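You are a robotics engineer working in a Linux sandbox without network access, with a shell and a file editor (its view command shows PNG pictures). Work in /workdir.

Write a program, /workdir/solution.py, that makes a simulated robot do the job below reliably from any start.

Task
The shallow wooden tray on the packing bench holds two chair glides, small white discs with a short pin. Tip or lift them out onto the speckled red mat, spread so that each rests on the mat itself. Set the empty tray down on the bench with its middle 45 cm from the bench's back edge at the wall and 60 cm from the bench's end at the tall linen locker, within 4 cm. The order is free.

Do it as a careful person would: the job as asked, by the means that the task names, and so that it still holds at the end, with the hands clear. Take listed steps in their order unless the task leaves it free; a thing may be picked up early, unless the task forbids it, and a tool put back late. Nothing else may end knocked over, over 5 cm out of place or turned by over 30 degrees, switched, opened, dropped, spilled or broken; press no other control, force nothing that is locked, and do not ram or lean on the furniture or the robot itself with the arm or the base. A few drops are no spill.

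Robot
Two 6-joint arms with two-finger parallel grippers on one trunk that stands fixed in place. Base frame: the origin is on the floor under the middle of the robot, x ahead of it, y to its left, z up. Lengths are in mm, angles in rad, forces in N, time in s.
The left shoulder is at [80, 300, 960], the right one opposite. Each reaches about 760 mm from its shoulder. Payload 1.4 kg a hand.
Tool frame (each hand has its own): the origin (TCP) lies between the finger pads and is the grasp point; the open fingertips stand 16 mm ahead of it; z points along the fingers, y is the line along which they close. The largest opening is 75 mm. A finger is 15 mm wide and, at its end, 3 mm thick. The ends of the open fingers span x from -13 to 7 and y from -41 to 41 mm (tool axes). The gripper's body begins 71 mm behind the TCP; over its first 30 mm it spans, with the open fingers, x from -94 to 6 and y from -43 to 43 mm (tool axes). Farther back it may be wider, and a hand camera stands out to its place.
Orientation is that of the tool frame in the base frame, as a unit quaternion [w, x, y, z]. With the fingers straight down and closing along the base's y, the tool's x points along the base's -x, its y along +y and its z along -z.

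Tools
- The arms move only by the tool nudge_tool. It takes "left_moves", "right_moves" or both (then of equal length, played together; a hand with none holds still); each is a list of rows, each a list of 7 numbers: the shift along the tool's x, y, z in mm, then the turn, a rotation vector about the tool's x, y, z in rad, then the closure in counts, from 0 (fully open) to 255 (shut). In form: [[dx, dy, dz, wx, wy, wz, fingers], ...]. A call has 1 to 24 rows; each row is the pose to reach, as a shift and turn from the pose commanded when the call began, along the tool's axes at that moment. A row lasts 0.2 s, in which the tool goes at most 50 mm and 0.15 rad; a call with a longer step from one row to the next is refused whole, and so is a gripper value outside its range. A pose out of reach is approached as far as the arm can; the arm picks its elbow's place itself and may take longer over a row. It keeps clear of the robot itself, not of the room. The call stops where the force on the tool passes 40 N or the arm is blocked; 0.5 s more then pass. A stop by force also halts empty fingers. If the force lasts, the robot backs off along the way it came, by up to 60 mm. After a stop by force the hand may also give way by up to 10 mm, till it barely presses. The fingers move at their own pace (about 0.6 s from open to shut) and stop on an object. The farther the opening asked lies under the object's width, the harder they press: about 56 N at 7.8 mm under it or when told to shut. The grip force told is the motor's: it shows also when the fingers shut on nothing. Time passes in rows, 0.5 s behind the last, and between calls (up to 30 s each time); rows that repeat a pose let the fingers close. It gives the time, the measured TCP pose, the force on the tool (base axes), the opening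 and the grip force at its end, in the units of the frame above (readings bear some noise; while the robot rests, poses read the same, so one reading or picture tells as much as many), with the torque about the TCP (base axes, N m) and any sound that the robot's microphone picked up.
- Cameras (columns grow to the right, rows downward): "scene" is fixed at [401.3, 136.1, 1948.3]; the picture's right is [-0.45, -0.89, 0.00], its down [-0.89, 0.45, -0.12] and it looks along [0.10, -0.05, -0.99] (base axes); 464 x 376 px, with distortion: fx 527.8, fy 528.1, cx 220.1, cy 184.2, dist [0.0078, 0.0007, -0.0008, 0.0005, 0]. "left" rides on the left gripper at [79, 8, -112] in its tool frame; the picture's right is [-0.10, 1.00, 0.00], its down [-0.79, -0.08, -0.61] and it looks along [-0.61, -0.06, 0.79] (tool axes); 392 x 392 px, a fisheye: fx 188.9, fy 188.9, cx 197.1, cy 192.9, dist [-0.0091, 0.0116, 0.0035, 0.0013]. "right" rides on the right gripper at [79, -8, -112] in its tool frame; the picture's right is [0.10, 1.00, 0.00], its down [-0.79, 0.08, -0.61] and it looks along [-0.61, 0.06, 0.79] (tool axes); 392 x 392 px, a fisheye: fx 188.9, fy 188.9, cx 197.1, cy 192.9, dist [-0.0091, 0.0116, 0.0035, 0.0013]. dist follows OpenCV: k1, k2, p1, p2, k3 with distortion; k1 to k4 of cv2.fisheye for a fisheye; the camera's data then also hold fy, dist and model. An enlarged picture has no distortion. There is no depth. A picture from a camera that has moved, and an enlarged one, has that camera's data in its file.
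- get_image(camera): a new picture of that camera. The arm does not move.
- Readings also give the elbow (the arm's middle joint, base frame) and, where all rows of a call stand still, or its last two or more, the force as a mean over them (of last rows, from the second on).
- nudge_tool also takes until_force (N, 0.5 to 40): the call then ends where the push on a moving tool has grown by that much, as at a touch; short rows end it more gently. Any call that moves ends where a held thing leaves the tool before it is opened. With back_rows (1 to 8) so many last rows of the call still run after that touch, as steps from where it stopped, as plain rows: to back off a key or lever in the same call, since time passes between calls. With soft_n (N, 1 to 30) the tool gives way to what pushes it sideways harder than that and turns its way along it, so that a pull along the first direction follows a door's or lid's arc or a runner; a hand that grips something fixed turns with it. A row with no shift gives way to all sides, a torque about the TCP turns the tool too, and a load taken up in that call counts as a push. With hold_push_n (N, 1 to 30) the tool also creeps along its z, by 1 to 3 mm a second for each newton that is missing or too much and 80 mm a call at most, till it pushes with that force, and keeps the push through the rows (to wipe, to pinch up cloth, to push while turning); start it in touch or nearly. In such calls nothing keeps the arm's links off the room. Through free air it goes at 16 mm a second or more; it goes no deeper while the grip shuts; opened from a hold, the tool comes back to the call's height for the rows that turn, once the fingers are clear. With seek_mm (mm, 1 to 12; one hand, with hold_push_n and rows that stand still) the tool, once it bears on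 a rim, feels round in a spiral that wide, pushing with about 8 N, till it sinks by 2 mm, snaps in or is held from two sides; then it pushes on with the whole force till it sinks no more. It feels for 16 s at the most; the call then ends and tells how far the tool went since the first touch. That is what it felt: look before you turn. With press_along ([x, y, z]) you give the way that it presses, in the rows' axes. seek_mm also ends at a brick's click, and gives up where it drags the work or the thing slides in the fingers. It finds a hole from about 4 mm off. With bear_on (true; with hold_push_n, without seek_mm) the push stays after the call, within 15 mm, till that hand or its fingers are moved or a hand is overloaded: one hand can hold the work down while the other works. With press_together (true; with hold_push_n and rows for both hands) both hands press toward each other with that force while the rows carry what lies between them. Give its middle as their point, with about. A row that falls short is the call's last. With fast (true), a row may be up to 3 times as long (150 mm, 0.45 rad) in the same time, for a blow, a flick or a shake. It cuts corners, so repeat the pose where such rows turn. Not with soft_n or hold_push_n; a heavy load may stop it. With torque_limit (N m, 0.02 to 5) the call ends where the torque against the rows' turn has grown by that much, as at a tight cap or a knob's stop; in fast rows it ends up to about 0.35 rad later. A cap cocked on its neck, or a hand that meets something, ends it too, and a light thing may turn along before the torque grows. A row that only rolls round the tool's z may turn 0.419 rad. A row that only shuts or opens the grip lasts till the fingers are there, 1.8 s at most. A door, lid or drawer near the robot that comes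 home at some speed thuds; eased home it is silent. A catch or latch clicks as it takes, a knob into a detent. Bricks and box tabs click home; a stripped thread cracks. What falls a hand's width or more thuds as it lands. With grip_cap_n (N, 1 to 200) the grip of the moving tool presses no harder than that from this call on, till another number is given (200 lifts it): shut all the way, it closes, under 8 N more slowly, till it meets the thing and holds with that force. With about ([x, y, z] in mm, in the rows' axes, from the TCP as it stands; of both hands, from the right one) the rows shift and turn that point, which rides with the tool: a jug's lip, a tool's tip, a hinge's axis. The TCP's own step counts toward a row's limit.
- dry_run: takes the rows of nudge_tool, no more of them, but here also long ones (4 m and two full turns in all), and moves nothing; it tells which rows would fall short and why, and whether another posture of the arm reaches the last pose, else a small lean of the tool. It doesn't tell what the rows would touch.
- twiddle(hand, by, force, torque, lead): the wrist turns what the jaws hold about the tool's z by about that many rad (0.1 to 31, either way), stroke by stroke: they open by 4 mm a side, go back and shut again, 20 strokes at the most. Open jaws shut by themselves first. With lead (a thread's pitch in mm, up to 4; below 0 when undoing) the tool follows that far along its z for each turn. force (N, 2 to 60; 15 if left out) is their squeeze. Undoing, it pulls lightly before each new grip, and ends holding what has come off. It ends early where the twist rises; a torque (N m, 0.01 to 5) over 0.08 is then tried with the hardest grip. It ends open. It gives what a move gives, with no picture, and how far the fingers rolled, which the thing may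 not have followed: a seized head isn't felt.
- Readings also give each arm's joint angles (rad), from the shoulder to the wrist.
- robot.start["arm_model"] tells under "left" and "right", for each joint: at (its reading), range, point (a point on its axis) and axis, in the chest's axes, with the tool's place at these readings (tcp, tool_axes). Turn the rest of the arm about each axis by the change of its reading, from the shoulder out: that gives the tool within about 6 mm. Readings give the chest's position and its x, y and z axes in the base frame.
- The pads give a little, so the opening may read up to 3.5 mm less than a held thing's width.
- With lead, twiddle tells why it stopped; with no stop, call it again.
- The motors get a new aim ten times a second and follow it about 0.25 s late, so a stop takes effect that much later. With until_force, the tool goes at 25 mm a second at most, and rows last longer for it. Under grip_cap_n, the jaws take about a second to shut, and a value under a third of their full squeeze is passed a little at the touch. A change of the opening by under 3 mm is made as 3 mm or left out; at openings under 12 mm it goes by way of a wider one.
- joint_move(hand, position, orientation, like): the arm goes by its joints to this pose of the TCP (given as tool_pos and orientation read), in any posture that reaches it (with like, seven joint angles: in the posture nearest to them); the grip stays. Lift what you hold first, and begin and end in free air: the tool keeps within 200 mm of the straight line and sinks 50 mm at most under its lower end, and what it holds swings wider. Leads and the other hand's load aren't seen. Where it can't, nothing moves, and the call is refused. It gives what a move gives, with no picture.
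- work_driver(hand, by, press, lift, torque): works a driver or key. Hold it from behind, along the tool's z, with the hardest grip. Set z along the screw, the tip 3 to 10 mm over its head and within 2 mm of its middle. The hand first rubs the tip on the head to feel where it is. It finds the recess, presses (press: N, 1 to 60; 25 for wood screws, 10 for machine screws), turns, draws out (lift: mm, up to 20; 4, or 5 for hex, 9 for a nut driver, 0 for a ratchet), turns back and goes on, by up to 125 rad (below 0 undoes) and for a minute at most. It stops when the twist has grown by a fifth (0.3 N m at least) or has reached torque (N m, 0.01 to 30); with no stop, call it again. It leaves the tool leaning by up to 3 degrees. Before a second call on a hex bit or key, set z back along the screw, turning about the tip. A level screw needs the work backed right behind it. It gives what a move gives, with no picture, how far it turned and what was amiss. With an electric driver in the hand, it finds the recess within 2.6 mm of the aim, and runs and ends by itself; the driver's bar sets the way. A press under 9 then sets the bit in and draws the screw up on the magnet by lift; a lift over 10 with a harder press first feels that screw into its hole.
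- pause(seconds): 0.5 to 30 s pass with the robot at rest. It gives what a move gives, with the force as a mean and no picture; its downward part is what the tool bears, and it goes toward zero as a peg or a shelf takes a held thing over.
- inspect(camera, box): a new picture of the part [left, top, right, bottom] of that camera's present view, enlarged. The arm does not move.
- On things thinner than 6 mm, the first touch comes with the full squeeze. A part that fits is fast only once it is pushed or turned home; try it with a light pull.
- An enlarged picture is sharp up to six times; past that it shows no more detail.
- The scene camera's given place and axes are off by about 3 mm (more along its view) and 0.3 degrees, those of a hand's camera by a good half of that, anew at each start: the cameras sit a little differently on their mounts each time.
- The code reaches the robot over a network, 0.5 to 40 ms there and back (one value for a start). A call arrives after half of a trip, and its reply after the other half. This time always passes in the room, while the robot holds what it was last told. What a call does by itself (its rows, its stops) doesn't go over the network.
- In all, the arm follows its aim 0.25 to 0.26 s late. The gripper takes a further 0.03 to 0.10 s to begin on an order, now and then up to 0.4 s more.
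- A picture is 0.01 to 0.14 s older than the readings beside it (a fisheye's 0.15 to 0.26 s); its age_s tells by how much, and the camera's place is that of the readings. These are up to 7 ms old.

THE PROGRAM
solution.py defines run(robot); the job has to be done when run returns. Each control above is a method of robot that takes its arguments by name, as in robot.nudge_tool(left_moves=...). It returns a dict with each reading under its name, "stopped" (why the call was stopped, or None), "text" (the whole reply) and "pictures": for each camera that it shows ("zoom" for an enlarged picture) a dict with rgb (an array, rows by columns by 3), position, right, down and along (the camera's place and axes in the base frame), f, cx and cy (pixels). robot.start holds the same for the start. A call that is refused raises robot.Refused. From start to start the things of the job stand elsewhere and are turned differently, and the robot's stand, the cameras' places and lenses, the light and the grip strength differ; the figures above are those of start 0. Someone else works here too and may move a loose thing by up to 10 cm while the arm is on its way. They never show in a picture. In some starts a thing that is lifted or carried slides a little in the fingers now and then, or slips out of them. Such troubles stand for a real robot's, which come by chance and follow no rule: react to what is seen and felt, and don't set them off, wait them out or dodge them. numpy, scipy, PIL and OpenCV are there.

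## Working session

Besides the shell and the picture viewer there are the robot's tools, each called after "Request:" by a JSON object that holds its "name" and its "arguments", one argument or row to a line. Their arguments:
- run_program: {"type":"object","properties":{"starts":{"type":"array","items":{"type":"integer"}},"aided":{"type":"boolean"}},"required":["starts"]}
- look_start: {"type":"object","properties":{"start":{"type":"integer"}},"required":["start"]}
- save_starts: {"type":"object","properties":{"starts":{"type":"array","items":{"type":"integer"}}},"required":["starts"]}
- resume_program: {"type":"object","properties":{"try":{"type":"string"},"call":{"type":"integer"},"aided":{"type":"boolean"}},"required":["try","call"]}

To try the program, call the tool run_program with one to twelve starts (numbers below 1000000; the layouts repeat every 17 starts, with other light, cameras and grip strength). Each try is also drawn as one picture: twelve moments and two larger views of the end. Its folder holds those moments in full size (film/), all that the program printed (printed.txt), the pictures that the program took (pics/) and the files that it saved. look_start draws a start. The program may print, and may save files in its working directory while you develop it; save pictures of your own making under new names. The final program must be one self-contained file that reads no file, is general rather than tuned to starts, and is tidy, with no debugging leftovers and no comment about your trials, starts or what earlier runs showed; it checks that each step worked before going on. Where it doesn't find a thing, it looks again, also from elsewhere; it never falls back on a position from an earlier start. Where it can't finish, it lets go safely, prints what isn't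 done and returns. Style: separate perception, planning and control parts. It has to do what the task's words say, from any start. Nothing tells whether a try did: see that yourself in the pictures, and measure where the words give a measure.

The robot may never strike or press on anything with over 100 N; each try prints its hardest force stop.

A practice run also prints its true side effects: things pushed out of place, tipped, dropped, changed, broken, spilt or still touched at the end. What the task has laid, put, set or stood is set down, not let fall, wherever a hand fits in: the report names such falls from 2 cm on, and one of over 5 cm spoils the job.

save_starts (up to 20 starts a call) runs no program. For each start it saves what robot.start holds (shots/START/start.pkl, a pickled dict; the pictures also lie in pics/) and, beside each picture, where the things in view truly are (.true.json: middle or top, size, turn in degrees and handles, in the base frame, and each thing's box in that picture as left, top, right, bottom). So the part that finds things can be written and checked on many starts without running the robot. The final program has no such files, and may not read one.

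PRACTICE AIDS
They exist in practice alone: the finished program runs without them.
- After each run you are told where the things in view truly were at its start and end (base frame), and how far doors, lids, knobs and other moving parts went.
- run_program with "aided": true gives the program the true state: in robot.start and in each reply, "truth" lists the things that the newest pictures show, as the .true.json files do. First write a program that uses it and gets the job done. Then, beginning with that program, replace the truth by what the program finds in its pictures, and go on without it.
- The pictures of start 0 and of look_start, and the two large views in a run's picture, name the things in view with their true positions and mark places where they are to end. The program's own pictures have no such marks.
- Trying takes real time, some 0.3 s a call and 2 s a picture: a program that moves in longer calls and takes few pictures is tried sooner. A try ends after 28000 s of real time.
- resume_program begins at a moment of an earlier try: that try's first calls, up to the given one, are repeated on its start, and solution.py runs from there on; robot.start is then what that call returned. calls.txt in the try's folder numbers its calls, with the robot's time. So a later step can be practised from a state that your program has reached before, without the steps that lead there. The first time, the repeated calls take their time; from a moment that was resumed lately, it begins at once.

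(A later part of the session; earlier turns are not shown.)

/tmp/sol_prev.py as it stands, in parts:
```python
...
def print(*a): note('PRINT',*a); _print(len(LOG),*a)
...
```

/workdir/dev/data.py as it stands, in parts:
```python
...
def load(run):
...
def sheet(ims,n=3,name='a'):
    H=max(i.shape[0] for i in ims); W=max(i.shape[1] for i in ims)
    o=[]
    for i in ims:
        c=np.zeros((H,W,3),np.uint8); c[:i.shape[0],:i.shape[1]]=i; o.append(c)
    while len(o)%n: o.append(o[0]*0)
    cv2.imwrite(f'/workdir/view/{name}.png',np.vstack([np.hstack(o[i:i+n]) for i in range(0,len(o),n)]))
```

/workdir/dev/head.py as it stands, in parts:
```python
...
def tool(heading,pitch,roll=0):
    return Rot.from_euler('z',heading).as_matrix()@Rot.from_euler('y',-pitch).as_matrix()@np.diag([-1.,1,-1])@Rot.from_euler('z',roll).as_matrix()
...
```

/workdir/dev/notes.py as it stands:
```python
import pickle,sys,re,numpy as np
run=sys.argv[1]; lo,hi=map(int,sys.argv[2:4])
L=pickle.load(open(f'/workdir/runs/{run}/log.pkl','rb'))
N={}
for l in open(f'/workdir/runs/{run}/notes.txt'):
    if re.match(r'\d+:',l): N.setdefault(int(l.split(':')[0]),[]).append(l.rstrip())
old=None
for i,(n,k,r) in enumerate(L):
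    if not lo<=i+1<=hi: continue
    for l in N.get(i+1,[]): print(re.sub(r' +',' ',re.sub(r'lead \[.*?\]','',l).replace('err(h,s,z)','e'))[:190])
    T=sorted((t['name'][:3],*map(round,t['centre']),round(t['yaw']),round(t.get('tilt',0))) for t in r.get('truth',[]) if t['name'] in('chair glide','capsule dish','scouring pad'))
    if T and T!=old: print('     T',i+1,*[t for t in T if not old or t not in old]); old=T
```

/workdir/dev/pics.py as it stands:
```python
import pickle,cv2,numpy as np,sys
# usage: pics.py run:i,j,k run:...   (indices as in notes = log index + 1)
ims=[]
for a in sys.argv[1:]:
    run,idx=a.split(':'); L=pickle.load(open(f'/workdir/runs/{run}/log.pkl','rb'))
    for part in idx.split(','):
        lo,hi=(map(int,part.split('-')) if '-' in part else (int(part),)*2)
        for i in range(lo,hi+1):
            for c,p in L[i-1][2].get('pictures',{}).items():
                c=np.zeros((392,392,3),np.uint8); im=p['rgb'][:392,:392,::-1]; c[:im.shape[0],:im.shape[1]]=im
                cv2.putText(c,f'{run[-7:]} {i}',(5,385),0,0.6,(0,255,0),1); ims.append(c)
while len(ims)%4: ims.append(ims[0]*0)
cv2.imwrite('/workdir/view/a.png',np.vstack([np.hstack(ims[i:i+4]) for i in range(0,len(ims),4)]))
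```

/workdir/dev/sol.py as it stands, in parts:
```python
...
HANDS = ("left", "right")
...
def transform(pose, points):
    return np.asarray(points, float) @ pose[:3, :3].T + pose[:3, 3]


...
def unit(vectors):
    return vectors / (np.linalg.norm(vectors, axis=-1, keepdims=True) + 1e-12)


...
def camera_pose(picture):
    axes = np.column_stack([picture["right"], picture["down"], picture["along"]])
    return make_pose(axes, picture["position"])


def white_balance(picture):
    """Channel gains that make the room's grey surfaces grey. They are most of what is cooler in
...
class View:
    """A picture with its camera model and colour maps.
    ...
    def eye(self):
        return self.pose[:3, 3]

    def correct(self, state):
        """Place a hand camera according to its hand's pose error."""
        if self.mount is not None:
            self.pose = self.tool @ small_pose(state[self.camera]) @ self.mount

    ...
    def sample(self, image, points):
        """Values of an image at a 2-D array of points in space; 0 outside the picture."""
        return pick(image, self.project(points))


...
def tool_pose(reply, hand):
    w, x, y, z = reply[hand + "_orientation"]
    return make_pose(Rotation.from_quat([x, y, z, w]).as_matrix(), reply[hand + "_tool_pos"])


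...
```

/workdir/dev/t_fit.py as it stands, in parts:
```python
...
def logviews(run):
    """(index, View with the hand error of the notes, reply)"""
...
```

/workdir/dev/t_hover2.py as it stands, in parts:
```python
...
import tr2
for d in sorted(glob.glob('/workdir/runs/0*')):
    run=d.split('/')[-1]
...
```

Request:
{"name": "run_program", "arguments": {
  "starts": [211,214,232,234,201,264],
  "aided": true
}}

```text
start 211: the program ran to its end; ended at 155 s after 113 calls; force stops 0; side effects: none; picture: runs/023_start211/film.png
truly, at the start (base frame, mm): chair glide middle [621.0, 200.0, 871.0], turned 90.0 degrees; scouring pad middle [596.0, -12.0, 865.0], turned -5.0 degrees; chair glide middle [621.0, 140.0, 871.0], turned 90.0 degrees; capsule dish middle [621.0, 170.0, 869.0], turned 90.0 degrees; packing bench top [570.0, 200.0, 860.0], turned -90.0 degrees; rechargeable battery middle [534.0, -190.0, 871.0], turned -90.0 degrees; rechargeable battery middle [553.0, -190.0, 871.0], turned -90.0 degrees; battery tray middle [561.0, -190.0, 867.0], turned -90.0 degrees; rechargeable battery middle [572.0, -190.0, 871.0], turned -90.0 degrees; rechargeable battery middle [591.0, -190.0, 871.0], turned -90.0 degrees; battery tester middle [674.0, -150.0, 874.0], turned -90.0 degrees; linen locker door middle [568.0, -610.0, 955.0], turned to 0.0 degrees (shut 0.0, open 88.0); soap drawer middle [655.0, -40.0, 727.0], slid to -0.0 (shut 0.0, open 330.0)
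truly, at the end (base frame, mm): chair glide middle [597.0, 3.0, 876.0], turned 71.0 degrees; scouring pad middle [596.0, -12.0, 864.0], turned -5.0 degrees; chair glide middle [552.0, 3.0, 876.0], turned 74.0 degrees; capsule dish middle [543.0, 317.0, 869.0], turned 90.0 degrees; packing bench top [570.0, 200.0, 860.0], turned -90.0 degrees; rechargeable battery middle [534.0, -190.0, 871.0], turned -90.0 degrees; rechargeable battery middle [553.0, -190.0, 871.0], turned -90.0 degrees; battery tray middle [561.0, -190.0, 867.0], turned -90.0 degrees; rechargeable battery middle [572.0, -190.0, 871.0], turned -90.0 degrees; rechargeable battery middle [591.0, -190.0, 871.0], turned -90.0 degrees; linen locker door middle [568.0, -610.0, 955.0], turned to 0.0 degrees (shut 0.0, open 88.0); battery test key middle [656.0, -185.0, 880.0], slid to -0.0 (shut 0.0, open 2.0); refill beaker middle [560.0, 650.0, 900.0], turned -90.0 degrees
truly, parts that move: linen locker door turns from 0 (shut) to 88 (open) degrees: 0 at the start, 0 to 0 on the way, 0 at the end; soap drawer slides from 0 (shut) to 330 (open) mm: -0 at the start, -0 to -0 on the way, -0 at the end; battery test key slides from 0 (shut) to 2 (open) mm: -0 at the start, -0 to -0 on the way, -0 at the end; seal time dial turns from 0 (shut) to 200 (open) degrees: 0 at the start, 0 to 0 on the way, 0 at the end; tablet drawer slides from 0 (shut) to 330 (open) mm: 0 at the start, 0 to 0 on the way, 0 at the end; charge key slides from 0 (shut) to 2 (open) mm: -0 at the start, -0 to -0 on the way, -0 at the end; sealer arm turns from -32 (shut) to 0 (open) degrees: -32 at the start, -32 to -32 on the way, -32 at the end; refill drawer slides from 0 (shut) to 330 (open) mm: 0 at the start, 0 to 0 on the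 way, 0 at the end
28 Trouble: a finger came down on something
86 Trouble: the left arm was stopped: stopped in row 11 (left hand): the held thing left the tool; the commanded pose is now the measured one
114 Done.

start 214: the program ran to its end; ended at 165 s after 124 calls; force stops 0; side effects: none; picture: runs/023_start214/film.png
truly, at the start (base frame, mm): chair glide middle [650.0, 117.0, 871.0], turned 90.0 degrees; scouring pad middle [662.0, -95.0, 865.0], turned 173.0 degrees; chair glide middle [650.0, 57.0, 871.0], turned 90.0 degrees; capsule dish middle [650.0, 87.0, 869.0], turned 90.0 degrees; packing bench top [620.0, 150.0, 860.0], turned -90.0 degrees; rechargeable battery middle [563.0, -273.0, 871.0], turned -90.0 degrees; rechargeable battery middle [582.0, -273.0, 871.0], turned -90.0 degrees; battery tray middle [590.0, -273.0, 867.0], turned -90.0 degrees; rechargeable battery middle [601.0, -273.0, 871.0], turned -90.0 degrees; rechargeable battery middle [620.0, -273.0, 871.0], turned -90.0 degrees; battery test key middle [685.0, -268.0, 880.0], slid to -0.0 (shut 0.0, open 2.0); battery tester middle [703.0, -233.0, 874.0], turned -90.0 degrees; soap drawer middle [705.0, -90.0, 727.0], slid to -0.0 (shut 0.0, open 330.0); linen locker door middle [618.0, -660.0, 955.0], turned to 0.0 degrees (shut 0.0, open 88.0)
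truly, at the end (base frame, mm): chair glide middle [659.0, -109.0, 876.0], turned 63.0 degrees; scouring pad middle [662.0, -95.0, 864.0], turned 173.0 degrees; chair glide middle [618.0, -78.0, 876.0], turned 58.0 degrees; capsule dish middle [592.0, 270.0, 869.0], turned 90.0 degrees; packing bench top [620.0, 150.0, 860.0], turned -90.0 degrees; rechargeable battery middle [563.0, -273.0, 871.0], turned -90.0 degrees; rechargeable battery middle [582.0, -273.0, 871.0], turned -90.0 degrees; battery tray middle [590.0, -273.0, 867.0], turned -90.0 degrees; rechargeable battery middle [601.0, -273.0, 871.0], turned -90.0 degrees; rechargeable battery middle [620.0, -273.0, 871.0], turned -90.0 degrees; battery test key middle [685.0, -268.0, 880.0], slid to -0.0 (shut 0.0, open 2.0); refill beaker middle [610.0, 600.0, 900.0], turned -90.0 degrees
truly, parts that move: battery test key slides from 0 (shut) to 2 (open) mm: -0 at the start, -0 to -0 on the way, -0 at the end; soap drawer slides from 0 (shut) to 330 (open) mm: -0 at the start, -0 to -0 on the way, -0 at the end; linen locker door turns from 0 (shut) to 88 (open) degrees: 0 at the start, 0 to 0 on the way, 0 at the end; tester contact spring slides from 0 (shut) to 4 (open) mm: -0 at the start, -0 to -0 on the way, -0 at the end; seal time dial turns from 0 (shut) to 200 (open) degrees: 0 at the start, 0 to 0 on the way, 0 at the end; tablet drawer slides from 0 (shut) to 330 (open) mm: 0 at the start, 0 to 0 on the way, 0 at the end; charge key slides from 0 (shut) to 2 (open) mm: -0 at the start, -0 to -0 on the way, -0 at the end; sealer arm turns from -32 (shut) to 0 (open) degrees: -32 at the start, -32 to -32 on the way, -32 at the end
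26 Trouble: the glide is no longer under the fingers
125 Done.

start 232: the program ran to its end; ended at 115 s after 85 calls; force stops 0; side effects: none; picture: runs/023_start232/film.png
truly, at the start (base frame, mm): chair glide middle [600.0, 153.0, 871.0], turned 90.0 degrees; scouring pad middle [616.0, -45.0, 865.0], turned -29.0 degrees; chair glide middle [600.0, 93.0, 871.0], turned 90.0 degrees; capsule dish middle [600.0, 123.0, 869.0], turned 90.0 degrees; packing bench top [570.0, 100.0, 860.0], turned -90.0 degrees; rechargeable battery middle [513.0, -237.0, 871.0], turned -90.0 degrees; rechargeable battery middle [532.0, -237.0, 871.0], turned -90.0 degrees; battery tray middle [540.0, -237.0, 867.0], turned -90.0 degrees; rechargeable battery middle [551.0, -237.0, 871.0], turned -90.0 degrees; rechargeable battery middle [570.0, -237.0, 871.0], turned -90.0 degrees; battery test key middle [635.0, -232.0, 880.0], slid to -0.0 (shut 0.0, open 2.0); battery tester middle [653.0, -197.0, 874.0], turned -90.0 degrees; refill beaker middle [560.0, 550.0, 900.0], turned -90.0 degrees; tablet drawer middle [655.0, 320.0, 727.0], slid to 0.0 (shut 0.0, open 330.0); soap drawer middle [655.0, -140.0, 727.0], slid to -0.0 (shut 0.0, open 330.0); bag sealer middle [722.0, 370.0, 902.0], turned -90.0 degrees
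truly, at the end (base frame, mm): chair glide middle [604.0, -58.0, 876.0], turned 72.0 degrees; scouring pad middle [616.0, -45.0, 864.0], turned -29.0 degrees; chair glide middle [583.0, -14.0, 876.0], turned 80.0 degrees; capsule dish middle [536.0, 225.0, 869.0], turned 90.0 degrees; packing bench top [570.0, 100.0, 860.0], turned -90.0 degrees; rechargeable battery middle [513.0, -237.0, 871.0], turned -90.0 degrees; rechargeable battery middle [532.0, -237.0, 871.0], turned -90.0 degrees; battery tray middle [540.0, -237.0, 867.0], turned -90.0 degrees; rechargeable battery middle [551.0, -237.0, 871.0], turned -90.0 degrees; rechargeable battery middle [570.0, -237.0, 871.0], turned -90.0 degrees; refill beaker middle [560.0, 550.0, 900.0], turned -90.0 degrees; battery test key middle [635.0, -232.0, 880.0], slid to -0.0 (shut 0.0, open 2.0); battery tester middle [653.0, -197.0, 874.0], turned -90.0 degrees; tester contact spring middle [672.0, -173.0, 884.0], slid to -0.0 (shut 0.0, open 4.0)
truly, parts that move: battery test key slides from 0 (shut) to 2 (open) mm: -0 at the start, -0 to -0 on the way, -0 at the end; tablet drawer slides from 0 (shut) to 330 (open) mm: 0 at the start, 0 to 0 on the way, 0 at the end; soap drawer slides from 0 (shut) to 330 (open) mm: -0 at the start, -0 to -0 on the way, -0 at the end; charge key slides from 0 (shut) to 2 (open) mm: -0 at the start, -0 to -0 on the way, -0 at the end; tester contact spring slides from 0 (shut) to 4 (open) mm: -0 at the start, -0 to -0 on the way, -0 at the end; sealer arm turns from -32 (shut) to 0 (open) degrees: -32 at the start, -32 to -32 on the way, -32 at the end; seal time dial turns from 0 (shut) to 200 (open) degrees: 0 at the start, 0 to 0 on the way, 0 at the end
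86 Done.

start 234: the program ran to its end; ended at 135 s after 100 calls; force stops 0; side effects: none; picture: runs/023_start234/film.png
truly, at the start (base frame, mm): chair glide middle [600.0, 185.0, 871.0], turned 90.0 degrees; scouring pad middle [595.0, -28.0, 865.0], turned 5.0 degrees; chair glide middle [600.0, 125.0, 871.0], turned 90.0 degrees; capsule dish middle [600.0, 155.0, 869.0], turned 90.0 degrees; packing bench top [570.0, 150.0, 860.0], turned -90.0 degrees; rechargeable battery middle [513.0, -205.0, 871.0], turned -90.0 degrees; rechargeable battery middle [532.0, -205.0, 871.0], turned -90.0 degrees; battery tray middle [540.0, -205.0, 867.0], turned -90.0 degrees; rechargeable battery middle [551.0, -205.0, 871.0], turned -90.0 degrees; rechargeable battery middle [570.0, -205.0, 871.0], turned -90.0 degrees; battery test key middle [635.0, -200.0, 880.0], slid to -0.0 (shut 0.0, open 2.0); battery tester middle [653.0, -165.0, 874.0], turned -90.0 degrees; soap drawer middle [655.0, -90.0, 727.0], slid to -0.0 (shut 0.0, open 330.0); refill beaker middle [560.0, 600.0, 900.0], turned -90.0 degrees; linen locker door middle [568.0, -660.0, 955.0], turned to 0.0 degrees (shut 0.0, open 88.0); charge key middle [828.0, -202.0, 880.0], slid to -0.0 (shut 0.0, open 2.0)
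truly, at the end (base frame, mm): chair glide middle [599.0, -13.0, 876.0], turned 73.0 degrees; scouring pad middle [595.0, -28.0, 864.0], turned 5.0 degrees; chair glide middle [551.0, -18.0, 876.0], turned 75.0 degrees; capsule dish middle [540.0, 276.0, 869.0], turned 90.0 degrees; packing bench top [570.0, 150.0, 860.0], turned -90.0 degrees; rechargeable battery middle [513.0, -205.0, 871.0], turned -90.0 degrees; rechargeable battery middle [532.0, -205.0, 871.0], turned -90.0 degrees; battery tray middle [540.0, -205.0, 867.0], turned -90.0 degrees; rechargeable battery middle [551.0, -205.0, 871.0], turned -90.0 degrees; rechargeable battery middle [570.0, -205.0, 871.0], turned -90.0 degrees; battery test key middle [635.0, -200.0, 880.0], slid to -0.0 (shut 0.0, open 2.0); refill beaker middle [560.0, 600.0, 900.0], turned -90.0 degrees; battery tester middle [653.0, -165.0, 874.0], turned -90.0 degrees; linen locker door middle [568.0, -660.0, 955.0], turned to 0.0 degrees (shut 0.0, open 88.0)
truly, parts that move: battery test key slides from 0 (shut) to 2 (open) mm: -0 at the start, -0 to -0 on the way, -0 at the end; soap drawer slides from 0 (shut) to 330 (open) mm: -0 at the start, -0 to -0 on the way, -0 at the end; linen locker door turns from 0 (shut) to 88 (open) degrees: 0 at the start, 0 to 0 on the way, 0 at the end; charge key slides from 0 (shut) to 2 (open) mm: -0 at the start, -0 to -0 on the way, -0 at the end; seal time dial turns from 0 (shut) to 200 (open) degrees: 0 at the start, 0 to 0 on the way, 0 at the end; tablet drawer slides from 0 (shut) to 330 (open) mm: 0 at the start, 0 to 0 on the way, 0 at the end; sealer arm turns from -32 (shut) to 0 (open) degrees: -32 at the start, -32 to -32 on the way, -32 at the end
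73 Trouble: the left arm was stopped: stopped in row 8 (left hand): the held thing left the tool; the commanded pose is now the measured one
101 Done.

start 201: the program ran to its end; ended at 117 s after 86 calls; force stops 0; side effects: none; picture: runs/023_start201/film.png
truly, at the start (base frame, mm): chair glide middle [600.0, 247.0, 871.0], turned 90.0 degrees; scouring pad middle [572.0, 39.0, 865.0], turned -22.0 degrees; chair glide middle [600.0, 187.0, 871.0], turned 90.0 degrees; capsule dish middle [600.0, 217.0, 869.0], turned 90.0 degrees; packing bench top [570.0, 200.0, 860.0], turned -90.0 degrees; rechargeable battery middle [513.0, -143.0, 871.0], turned -90.0 degrees; rechargeable battery middle [532.0, -143.0, 871.0], turned -90.0 degrees; battery tray middle [540.0, -143.0, 867.0], turned -90.0 degrees; rechargeable battery middle [551.0, -143.0, 871.0], turned -90.0 degrees; rechargeable battery middle [570.0, -143.0, 871.0], turned -90.0 degrees; battery test key middle [635.0, -138.0, 880.0], slid to -0.0 (shut 0.0, open 2.0); battery tester middle [653.0, -103.0, 874.0], turned -90.0 degrees; tablet drawer middle [655.0, 420.0, 727.0], slid to 0.0 (shut 0.0, open 330.0); linen locker door middle [568.0, -610.0, 955.0], turned to 0.0 degrees (shut 0.0, open 88.0); bag sealer middle [722.0, 470.0, 902.0], turned -90.0 degrees; refill beaker middle [560.0, 650.0, 900.0], turned -90.0 degrees
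truly, at the end (base frame, mm): chair glide middle [570.0, 25.0, 876.0], turned 67.0 degrees; scouring pad middle [572.0, 39.0, 864.0], turned -22.0 degrees; chair glide middle [539.0, 66.0, 876.0], turned 76.0 degrees; capsule dish middle [540.0, 325.0, 869.0], turned 90.0 degrees; packing bench top [570.0, 200.0, 860.0], turned -90.0 degrees; rechargeable battery middle [513.0, -143.0, 871.0], turned -90.0 degrees; rechargeable battery middle [532.0, -143.0, 871.0], turned -90.0 degrees; battery tray middle [540.0, -143.0, 867.0], turned -90.0 degrees; rechargeable battery middle [551.0, -143.0, 871.0], turned -90.0 degrees; rechargeable battery middle [570.0, -143.0, 871.0], turned -90.0 degrees; linen locker door middle [568.0, -610.0, 955.0], turned to 0.0 degrees (shut 0.0, open 88.0); battery test key middle [635.0, -138.0, 880.0], slid to -0.0 (shut 0.0, open 2.0); refill beaker middle [560.0, 650.0, 900.0], turned -90.0 degrees
truly, parts that move: battery test key slides from 0 (shut) to 2 (open) mm: -0 at the start, -0 to -0 on the way, -0 at the end; tablet drawer slides from 0 (shut) to 330 (open) mm: 0 at the start, 0 to 0 on the way, 0 at the end; linen locker door turns from 0 (shut) to 88 (open) degrees: 0 at the start, 0 to 0 on the way, 0 at the end; soap drawer slides from 0 (shut) to 330 (open) mm: -0 at the start, -0 to -0 on the way, -0 at the end; charge key slides from 0 (shut) to 2 (open) mm: -0 at the start, -0 to -0 on the way, -0 at the end; seal time dial turns from 0 (shut) to 200 (open) degrees: 0 at the start, 0 to 0 on the way, 0 at the end; sealer arm turns from -32 (shut) to 0 (open) degrees: -32 at the start, -32 to -32 on the way, -32 at the end
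87 Done.

start 264: the program ran to its end; ended at 191 s after 152 calls; force stops 0; side effects: none; picture: runs/023_start264/film.png
truly, at the start (base frame, mm): chair glide middle [600.0, 188.0, 871.0], turned 90.0 degrees; scouring pad middle [562.0, -7.0, 865.0], turned -18.0 degrees; chair glide middle [600.0, 128.0, 871.0], turned 90.0 degrees; capsule dish middle [600.0, 158.0, 869.0], turned 90.0 degrees; packing bench top [570.0, 150.0, 860.0], turned -90.0 degrees; rechargeable battery middle [513.0, -202.0, 871.0], turned -90.0 degrees; rechargeable battery middle [532.0, -202.0, 871.0], turned -90.0 degrees; battery tray middle [540.0, -202.0, 867.0], turned -90.0 degrees; rechargeable battery middle [551.0, -202.0, 871.0], turned -90.0 degrees; rechargeable battery middle [570.0, -202.0, 871.0], turned -90.0 degrees; battery test key middle [635.0, -197.0, 880.0], slid to -0.0 (shut 0.0, open 2.0); battery tester middle [653.0, -162.0, 874.0], turned -90.0 degrees; tablet drawer middle [655.0, 370.0, 727.0], slid to 0.0 (shut 0.0, open 330.0); tester contact spring middle [672.0, -138.0, 884.0], slid to -0.0 (shut 0.0, open 4.0); refill beaker middle [560.0, 600.0, 900.0], turned -90.0 degrees; bag sealer middle [722.0, 420.0, 902.0], turned -90.0 degrees
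truly, at the end (base frame, mm): chair glide middle [548.0, -16.0, 876.0], turned 23.0 degrees; scouring pad middle [562.0, -7.0, 864.0], turned -18.0 degrees; chair glide middle [525.0, 20.0, 876.0], turned 77.0 degrees; capsule dish middle [538.0, 272.0, 869.0], turned 91.0 degrees; packing bench top [570.0, 150.0, 860.0], turned -90.0 degrees; rechargeable battery middle [513.0, -202.0, 871.0], turned -90.0 degrees; rechargeable battery middle [532.0, -202.0, 871.0], turned -90.0 degrees; battery tray middle [540.0, -202.0, 867.0], turned -90.0 degrees; rechargeable battery middle [551.0, -202.0, 871.0], turned -90.0 degrees; rechargeable battery middle [570.0, -202.0, 871.0], turned -90.0 degrees; battery test key middle [635.0, -197.0, 880.0], slid to -0.0 (shut 0.0, open 2.0); refill beaker middle [560.0, 600.0, 900.0], turned -90.0 degrees; battery tester middle [653.0, -162.0, 874.0], turned -90.0 degrees; linen locker door middle [568.0, -660.0, 955.0], turned to 0.0 degrees (shut 0.0, open 88.0)
truly, parts that move: battery test key slides from 0 (shut) to 2 (open) mm: -0 at the start, -0 to -0 on the way, -0 at the end; tablet drawer slides from 0 (shut) to 330 (open) mm: 0 at the start, 0 to 0 on the way, 0 at the end; tester contact spring slides from 0 (shut) to 4 (open) mm: -0 at the start, -0 to -0 on the way, -0 at the end; soap drawer slides from 0 (shut) to 330 (open) mm: -0 at the start, -0 to -0 on the way, -0 at the end; linen locker door turns from 0 (shut) to 88 (open) degrees: 0 at the start, 0 to 0 on the way, 0 at the end; seal time dial turns from 0 (shut) to 200 (open) degrees: 0 at the start, 0 to 0 on the way, 0 at the end; sealer arm turns from -32 (shut) to 0 (open) degrees: -32 at the start, -32 to -32 on the way, -32 at the end
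52 Trouble: the fingers missed the glide
69 Trouble: the fingers missed the glide
86 Trouble: the fingers missed the glide
103 Trouble: the fingers missed the glide
153 Done.
```

```bash
cd /workdir/dev && python result.py 023 | cut -c1-260; python notes.py 023_start264 40 125 | cut -c1-200
```

```text
023_start201 L14 left 40,left 40,Tl35 | tray [-10.  -5.] yaw 90 gl 36/876 34/876 | touch -1.7 -0.9 -0.2 0.4 | w 6.7 6.6 2.5 | shift 1.8 | calls 87
023_start211 L7 left 40,left 40,left 40,Tl35,Tl35 | tray [ -7. -13.] yaw 90 gl 35/876 30/876 | touch 9.2 1.4 0.6 0.9 3.5 2.2 0.1 | w 7.0 7.0 2.6 2.6 | shift 13.9 7.2 | calls 114
      28: PRINT Trouble: a finger came down on something
      86: STOP clock: 110.7
      86: PRINT Trouble: the left arm was stopped: stopped in row 11 (left hand): the held thing left the tool; the commanded pose is now the measured one
023_start214 L10 left 50,left 50,left 40,right 44,Tl40 | tray [ -8. -10.] yaw 90 gl 36/876 29/876 | touch 2.6 1.5 1.3 5.4 1.6 | w 6.6 6.3 6.6 2.4 | shift 10.8 | calls 125
      26: PRINT Trouble: the glide is no longer under the fingers
023_start232 L11 left 40,left 47,Tl35 | tray [-14.  -5.] yaw 90 gl 33/876 31/876 | touch 2.2 2.9 0.7 -1.5 | w 6.5 6.5 2.4 | shift 3.5 | calls 86
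023_start234 L13 left 40,left 44,Tl35,Tl35 | tray [-10.  -4.] yaw 90 gl 35/876 32/876 | touch -1.2 -0.7 1.0 1.2 1.1 | w 6.8 6.8 2.4 2.4 | shift 4.0 2.0 | calls 101
      73: STOP clock: 92.6
      73: PRINT Trouble: the left arm was stopped: stopped in row 8 (left hand): the held thing left the tool; the commanded pose is now the measured one
023_start264 L9 left 40,left 40,left 40,left 40,left 40,left 40,Tl35 | tray [-12.  -8.] yaw 91 gl 37/876 31/876 | touch 0.0 -1.1 2.9 0.2 | w 6.4 0.0 0.0 0.0 0.0 6.2 2.5 | shift 4.5 | calls 153
      52: PRINT Trouble: the fingers missed the glide
      69: PRINT Trouble: the fingers missed the glide
      86: PRINT Trouble: the fingers missed the glide
      103: PRINT Trouble: the fingers missed the glide
     T 40 ('cap', 600, 158, 869, 90, 0) ('cha', 525, 20, 876, 77, 0) ('cha', 600, 188, 871, 90, 0) ('sco', 562, -7, 865, -18, 0)
42: look left True mat [557.3 -6.3 -18.8] tray [593.2 159. -90. ] gl [594.7 188.4 870.2] [520.3 21.5 875.2] [ 646. -220.9 866.2] E [-0.3 1.2 1.7 4.9 4.8 -9.4]
43: PLAN left 40 [594.7 188.4 870.2] [552.5 -20.5 875.2] True
44: move l [565.3 194.6 970.2] e [-0.7 0.2 -0.3] w 15.4 J3 1.35
45: look left True mat [557.6 -3.1 -19.8] tray [593.2 159. -90. ] gl [595.1 189.3 870.2] [519.2 23.5 875.2] [ 672.2 -125. 866.2] E [-0.3 1.2 1.6 3.6 1.8 -6.5]
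46: fit [595.1 189.3 870.2] -> [596.8 189.6 870.4] [-0.1 -0.6] 53.0
47: move l [596.8 189.6 900.2] e [-0.5 0.8 -0.5] w 15.4 J3 1.39
49: track [596.8 189.6 870.2] -> [597.4 190.2 869.5] [-0.2 -1.1] 52.0
50: move l [599.8 189.6 879.5] e [1.8 0.9 1.5] T w 15.4 J3 1.41
     T 51 ('cha', 576, 188, 871, 81, 0)
52: opening 0.0 -> 0.0 grip 43.0
52: PRINT Trouble: the fingers missed the glide
54: opening 36.0 -> 36.1 grip 0.0
55: move l [597.8 191.2 911.2] e [-0.2 0.3 -1.5] w 36.1 J3 1.38
56: move l [548.7 201.4 976.2] e [-1.8 -0.1 -2.1] w 36.1 J3 1.47
59: look left True mat [557.4 -7.3 -18.9] tray [595.2 158.5 -90. ] gl [570.4 189.6 870.2] [518.8 20.4 875.2] [ 645.3 -221.7 866.2] E [-0.6 1.2 1.6 3.8 5.1 -9.8]
60: PLAN left 40 [570.4 189.6 870.2] [554.2 -16.7 875.2] True
61: move l [541. 195.9 970.2] e [0.8 0.8 0.7] w 16.1 J3 1.50
62: look left True mat [557.1 -3. -19.4] tray [595.2 158.5 -90. ] gl [569.9 190.1 870.2] [517.3 24.1 875.2] E [-0.4 1.2 1.4 4.4 2.1 -6.8]
63: fit [569.9 190.1 870.2] -> [572.3 190.2 870.2] [-0.1 -0.6] 55.5
64: move l [572.3 190.2 900.2] e [ 0.6 -1.4 0.4] w 16.1 J3 1.53
66: track [572.3 190.2 870.2] -> [575.5 189.7 868.3] [-0.2 -0.1] 41.0
67: move l [577.9 189.2 878.3] e [0.6 0.2 1.9] T w 16.1 J3 1.55
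     T 68 ('cha', 572, 189, 871, 88, 0)
69: opening 0.0 -> 0.0 grip 43.0
69: PRINT Trouble: the fingers missed the glide
71: opening 36.0 -> 36.1 grip 0.0
72: move l [574.4 190. 911.2] e [0.8 0.8 1.2] w 36.1 J3 1.50
73: move l [526.4 201.1 976.2] e [ 0.8 -0.3 0.9] w 36.1 J3 1.57
76: look left True mat [557.5 -7.3 -18.9] tray [595.2 158.5 -90. ] gl [566.3 191. 870.2] [519.1 20.6 875.2] [ 643.6 -169.9 866.2] E [-0.6 1.2 1.5 3.9 5.6 -9.8]
77: PLAN left 40 [566.3 191. 870.2] [554.3 -16.8 875.2] True
78: move l [536.9 197.3 970.2] e [ 0.4 -0.6 1.1] w 16.3 J3 1.52
79: look left True mat [557.6 -3.6 -19.6] tray [595.2 158.5 -90. ] gl [568.7 191.4 870.2] [519.2 22.8 875.2] E [-0.5 1.2 1.4 3.9 2.6 -7.7]
80: fit [568.7 191.4 870.2] -> [573.5 190.7 866.5] [0.1 0.5] 46.0
81: move l [573.5 190.7 900.2] e [0.9 0.1 1.7] w 16.3 J3 1.53
83: track [573.5 190.7 870.2] -> [574.4 190.9 871.4] [0. 0.6] 39.5
84: move l [576.8 190.4 881.4] e [-0.3 2.4 0.8] T w 16.3 J3 1.56
     T 85 ('cha', 567, 193, 871, 64, 0)
86: opening 0.0 -> 0.0 grip 42.9
86: PRINT Trouble: the fingers missed the glide
88: opening 36.0 -> 36.1 grip 0.0
89: move l [572.9 194.2 911.2] e [-0.5 1.3 -0.9] w 36.1 J3 1.53
90: move l [523.8 205.6 976.2] e [-2.9 2.8 -2.7] w 36.1 J3 1.62
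93: look left True mat [557.3 -6.9 -18.8] tray [593.2 158.5 -90. ] gl [564.9 194.5 870.2] [519.4 21.9 875.2] E [ -0.5 1.3 1.5 3.8 6. -10.1]
94: PLAN left 40 [564.9 194.5 870.2] [554.1 -16.4 875.2] True
95: move l [535.6 200.6 970.2] e [1.5 0.5 1.2] w 16.1 J3 1.53
96: look left True mat [557.4 -2.7 -19.4] tray [593.2 158.5 -90. ] gl [517.4 24.9 875.2] [566.5 195.1 870.2] [ 664.5 -264.1 866.2] E [-0.5 1.1 1.4 4.4 2.5 -7.3]
97: fit [566.5 195.1 870.2] -> [567.2 194.8 867.2] [ 0.1 -0.1] 39.5
98: move l [567.2 194.8 900.2] e [-2.4 -0.2 -2.3] w 16.1 J3 1.59
100: track [567.2 194.8 870.2] -> [568.3 194.6 870.3] [0.4 0.5] 27.0
101: move l [570.7 194.1 880.3] e [-0.4 -0.3 -0.4] T w 16.1 J3 1.59
     T 102 ('cha', 563, 193, 871, 63, 0)
103: opening 0.0 -> 0.0 grip 43.2
103: PRINT Trouble: the fingers missed the glide
105: opening 36.0 -> 36.1 grip 0.0
106: move l [566.6 193.9 911.2] e [ 0. 0.4 -0.5] w 36.1 J3 1.55
107: move l [517.8 204.5 976.2] e [-0.4 -0.4 -1. ] w 36.1 J3 1.62
110: look left True mat [557.6 -6.7 -19.1] tray [595.2 159. -90. ] gl [520.6 20.2 875.2] [ 670.9 -125. 866.2] [561.8 194.3 870.2] E [ -0.6 1.3 1.5 3.4 6.4 -10.6]
111: PLAN left 40 [561.8 194.3 870.2] [552.7 -20.9 875.2] True
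112: move l [531.8 194.3 970.2] e [ 0.4 -0.4 -2. ] w 16.1 J3 1.53
113: look left True mat [557. -4.1 -19.4] tray [595.2 159. -90. ] gl [516.6 23.6 875.2] [ 673.5 -123.9 866.2] [566.8 192.9 870.2] E [-0.6 0.9 1.7 4.2 2. -7. ]
114: fit [566.8 192.9 870.2] -> [561.7 193.7 868.1] [-0.1 -0.1] 33.0
115: move l [561.7 193.7 900.2] e [ 0.6 0.2 -0.4] w 16.1 J3 1.58
117: track [561.7 193.7 870.2] -> [562.3 194. 867.9] [ 0.6 -0. ] 19.5
118: move l [564.8 194. 877.9] e [0.3 0. 2.2] T w 16.1 J3 1.61
     T 119 ('cap', 599, 158, 869, 90, 0) ('cha', 562, 192, 872, 56, 2)
120: opening 0.0 -> 6.2 grip 28.6
121: move l [567.3 193.7 908.2] e [-0.2 0.6 -0.7] w 6.2 J3 1.55
     T 121 ('cap', 598, 158, 869, 91, 0) ('cha', 562, 193, 897, 56, 2)
122: move l [552.7 -20.9 908.2] e [2.1 0.1 3.9] w 6.2 J3 1.02
     T 122 ('cha', 551, -16, 901, 23, 2)
123: look left True mat [558.2 -10.8 -18.7] tray [595.2 159. -90. ] gl [519.1 16.5 875.2] [593.3 -53. 875.2] E [-1.2 1.5 1.6 3.2 0.8 -3.7]
124: move l [553.7 -19.5 882.2] e [ 1.7 -1.3 2.2] T w 6.2 J3 1.15
     T 124 ('cha', 548, -16, 877, 23, 2) ('sco', 562, -7, 864, -18, 0)
125: move l [552.5 -18.7 879.2] e [ 3.3 -1.2 4.9] T w 6.2 J3 1.16
125: touch above -1.1
     T 125 ('cha', 548, -16, 876, 23, 1)
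```

```bash
cd /workdir/dev && python pics.py 023_start264:12-21,62,65,66 && python notes.py 023_start264 1 39 | cut -c1-200
```

```text
     T 1 ('cap', 600, 158, 869, 90, 0) ('cha', 600, 128, 871, 90, 0) ('cha', 600, 188, 871, 90, 0) ('sco', 562, -7, 865, -18, 0)
2: move l [390.3 303.2 905. ] e [-1.5 0.5 -0. ] w 75.0 J3 1.57
3: move l [338.8 303.1 970. ] e [0.7 0.1 0.7] w 75.0 J3 1.59
6: move r [ 391.7 -300.9 905. ] e [-2.1 0. -1.1] w 75.0 J3 1.57
7: move r [ 339.6 -300.7 970. ] e [0.5 0.3 1.5] w 75.0 J3 1.59
18: survey goal [544. 276.9 866.2] {'front': array([468.2, -0. , 30.8]), 'back': array([993.3]), 'end': array([-321.8])}
21: look left True mat [557.6 -6.5 -18.8] tray [595.2 159. -90. ] gl [595.6 189.2 870.2] [594.8 128.7 870.2] E [ -0.5 1.2 1.5 3.9 6. -10.3]
22: PLAN left 40 [594.8 128.7 870.2] [524.6 20.6 875.2] True
23: move l [566.2 137.8 970.2] e [-1.3 -0.5 -3. ] w 15.4 J3 1.25
24: look left True mat [558. -4.9 -19.7] tray [595.2 159. -90. ] gl [595.1 187.7 870.2] [594.7 129. 870.2] [ 656.6 -254.7 866.2] E [-0.3 1.3 1.7 3.5 1. -6.6]
25: fit [594.7 129. 870.2] -> [595.8 128.9 871.4] [-0.1 -0.6] 56.5
26: move l [595.8 128.9 900.2] e [-0. -0.4 0.9] w 15.4 J3 1.29
28: track [595.8 128.9 870.2] -> [596.4 129.3 869.3] [-0.3 -1. ] 56.0
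29: move l [598.8 128.6 879.3] e [ 0.3 -0.3 1.2] T w 15.4 J3 1.32
     T 30 ('cha', 601, 127, 872, 90, 0)
31: opening 0.0 -> 6.4 grip 31.6
32: move l [600.1 127.7 908.2] e [-0.3 0.2 0.3] w 6.4 J3 1.25
     T 32 ('cha', 600, 127, 898, 90, 0)
33: move l [524.6 20.6 908.2] e [ 1.7 0.5 -0.1] w 6.4 J3 1.40
     T 33 ('cha', 528, 24, 898, 77, 1)
34: look left True mat [556.8 -9.2 -18.8] tray [595.2 159. -90. ] gl [564.4 -6.8 875.2] [591.3 181.5 870.2] E [-0.9 1.4 1.4 4.3 1. -5. ]
35: move l [522.4 18.6 882.2] e [ 1. -1.6 3. ] T w 6.4 J3 1.48
35: touch above 0.0
     T 35 ('cha', 525, 21, 876, 77, 0) ('sco', 562, -7, 864, -18, 0)
     T 36 ('cha', 525, 20, 876, 77, 1)
37: opening 15.0 -> 15.4 grip 0.0
     T 37 ('cha', 525, 20, 876, 77, 0)
38: move l [519.7 18.6 911.2] e [-0.4 -2. 0. ] w 15.4 J3 1.46
     T 38 ('sco', 562, -7, 865, -18, 0)
39: move l [475.7 43.3 976.2] e [-0.4 -1.6 -2. ] w 15.4 J3 1.54
```

View /workdir/view/a.png

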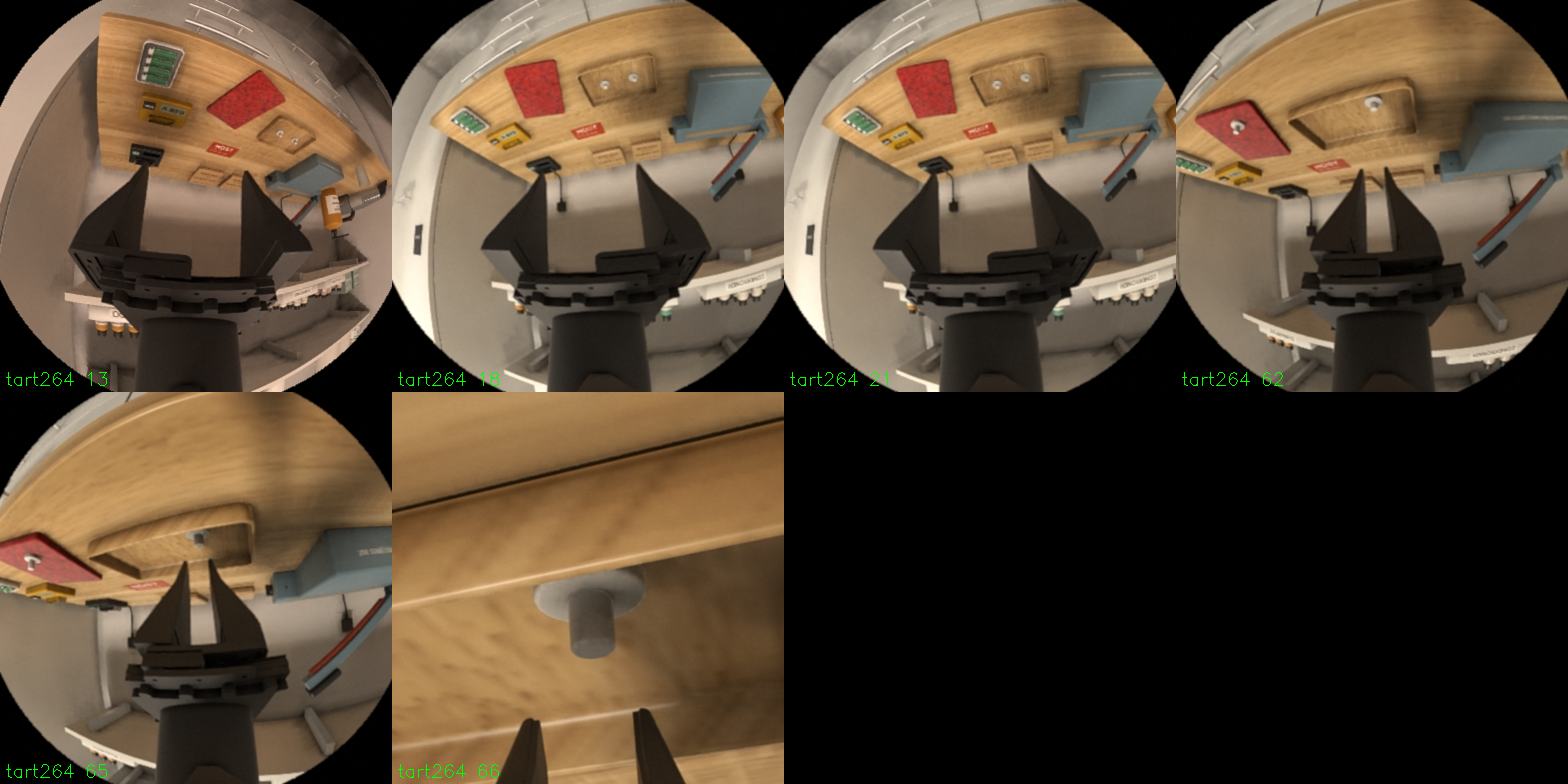

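```bash
cd /workdir/dev && cat > t_tips.py <<'EOF'
from t_fit import *
ims=[]
for d in sorted(glob.glob('/workdir/runs/0*')):
    run=d.split('/')[-1]
    if int(run[:3])<12 or 13<=int(run[:3])<=21: continue
    for i,v,r,N in logviews(run):
        if v.zoom or v.camera!='left' or v.eye[2]<1050: continue
        v.correct({'left':np.zeros(6)})
        row=[]
        for s in(-1,1):
            # plane through the tip, square to the line of sight
            tip=transform(v.tool,(6,s*37.5,16)); w=unit(tip-v.eye); a=unit(np.cross(w,v.tool[:3,1])); b=np.cross(a,w)
            u=np.arange(-12,12,0.2); g=tip+u[:,None,None]*a+u[None,:,None]*b
            im=np.stack([v.sample(v.rgb[...,c],g) for c in (2,1,0)],-1).astype(np.uint8).copy()
            cv2.drawMarker(im,(60,60),(0,0,255),0,10,1); row.append(im)
        im=np.hstack(row); cv2.putText(im,run[4:],(5,12),0,0.45,(0,255,0),1); ims.append(im); break
sheet(ims,6)
EOF
python t_tips.py
```

```text
(no output)
```

View /workdir/view/a.png

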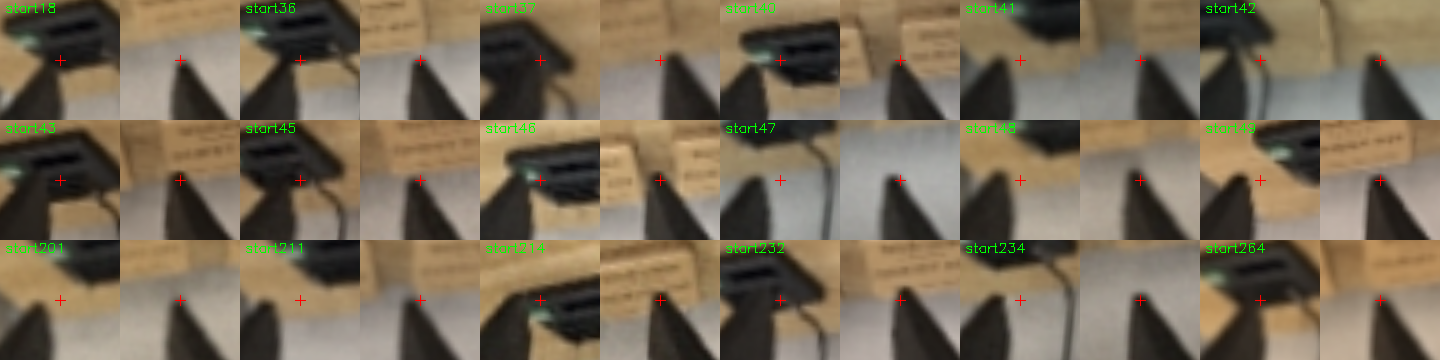

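```bash
cd /workdir/dev && cat > t_tips2.py <<'EOF'
from t_fit import *
ims=[]; acc={h:[] for h in HANDS}
files=sorted(glob.glob('/workdir/shots/*/start.pkl'),key=lambda f:int(f.split('/')[-2]))
for k,f in enumerate(files):
    s=pickle.load(open(f,'rb'))
    for h in HANDS:
        p=s['pictures'][h]; mount=np.linalg.inv(tool_pose(s,h))@camera_pose(p)
        v=View(h,p,white_balance(p),mount)
        if k<2: print(h,mount[:3,3],mount[:3,:3].round(3).tolist(),v.focal,v.centre,s[h+'_width'])
        y,z=np.meshgrid(np.arange(-70,70,0.2),np.arange(30,-40,-0.2))
        g=transform(v.tool,np.stack([0*y+3,y,z],-1))
        im=v.sample(v.light,g); acc[h].append(im)
        if k%9==0: ims.append(cv2.cvtColor(np.clip(im*1.5,0,255).astype(np.uint8)[::2,::2],cv2.COLOR_GRAY2BGR))
sheet(ims,4)
print(len(files))
cv2.imwrite('/workdir/view/b.png',np.vstack([np.clip(np.median(acc[h],axis=0)*2,0,255) for h in HANDS]).astype(np.uint8))
EOF
python t_tips2.py
```

```text
left [  79.5    6.8 -111.9] [[-0.099, -0.786, -0.611], [0.995, -0.079, -0.06], [-0.001, -0.614, 0.79]] [188.9 188.9] [197.1 192.9] 75.0
right [  79.3   -7.7 -110.3] [[0.097, -0.787, -0.61], [0.995, 0.076, 0.06], [-0.001, -0.613, 0.79]] [188.9 188.9] [197.1 192.9] 75.0
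left [  79.7    6.6 -111.9] [[-0.098, -0.787, -0.609], [0.995, -0.078, -0.059], [-0.001, -0.612, 0.791]] [188.9 188.9] [197.1 192.9] 74.9
right [  79.4   -7.2 -110.3] [[0.099, -0.788, -0.608], [0.995, 0.078, 0.06], [0.0, -0.611, 0.792]] [188.9 188.9] [197.1 192.9] 74.9
117
```

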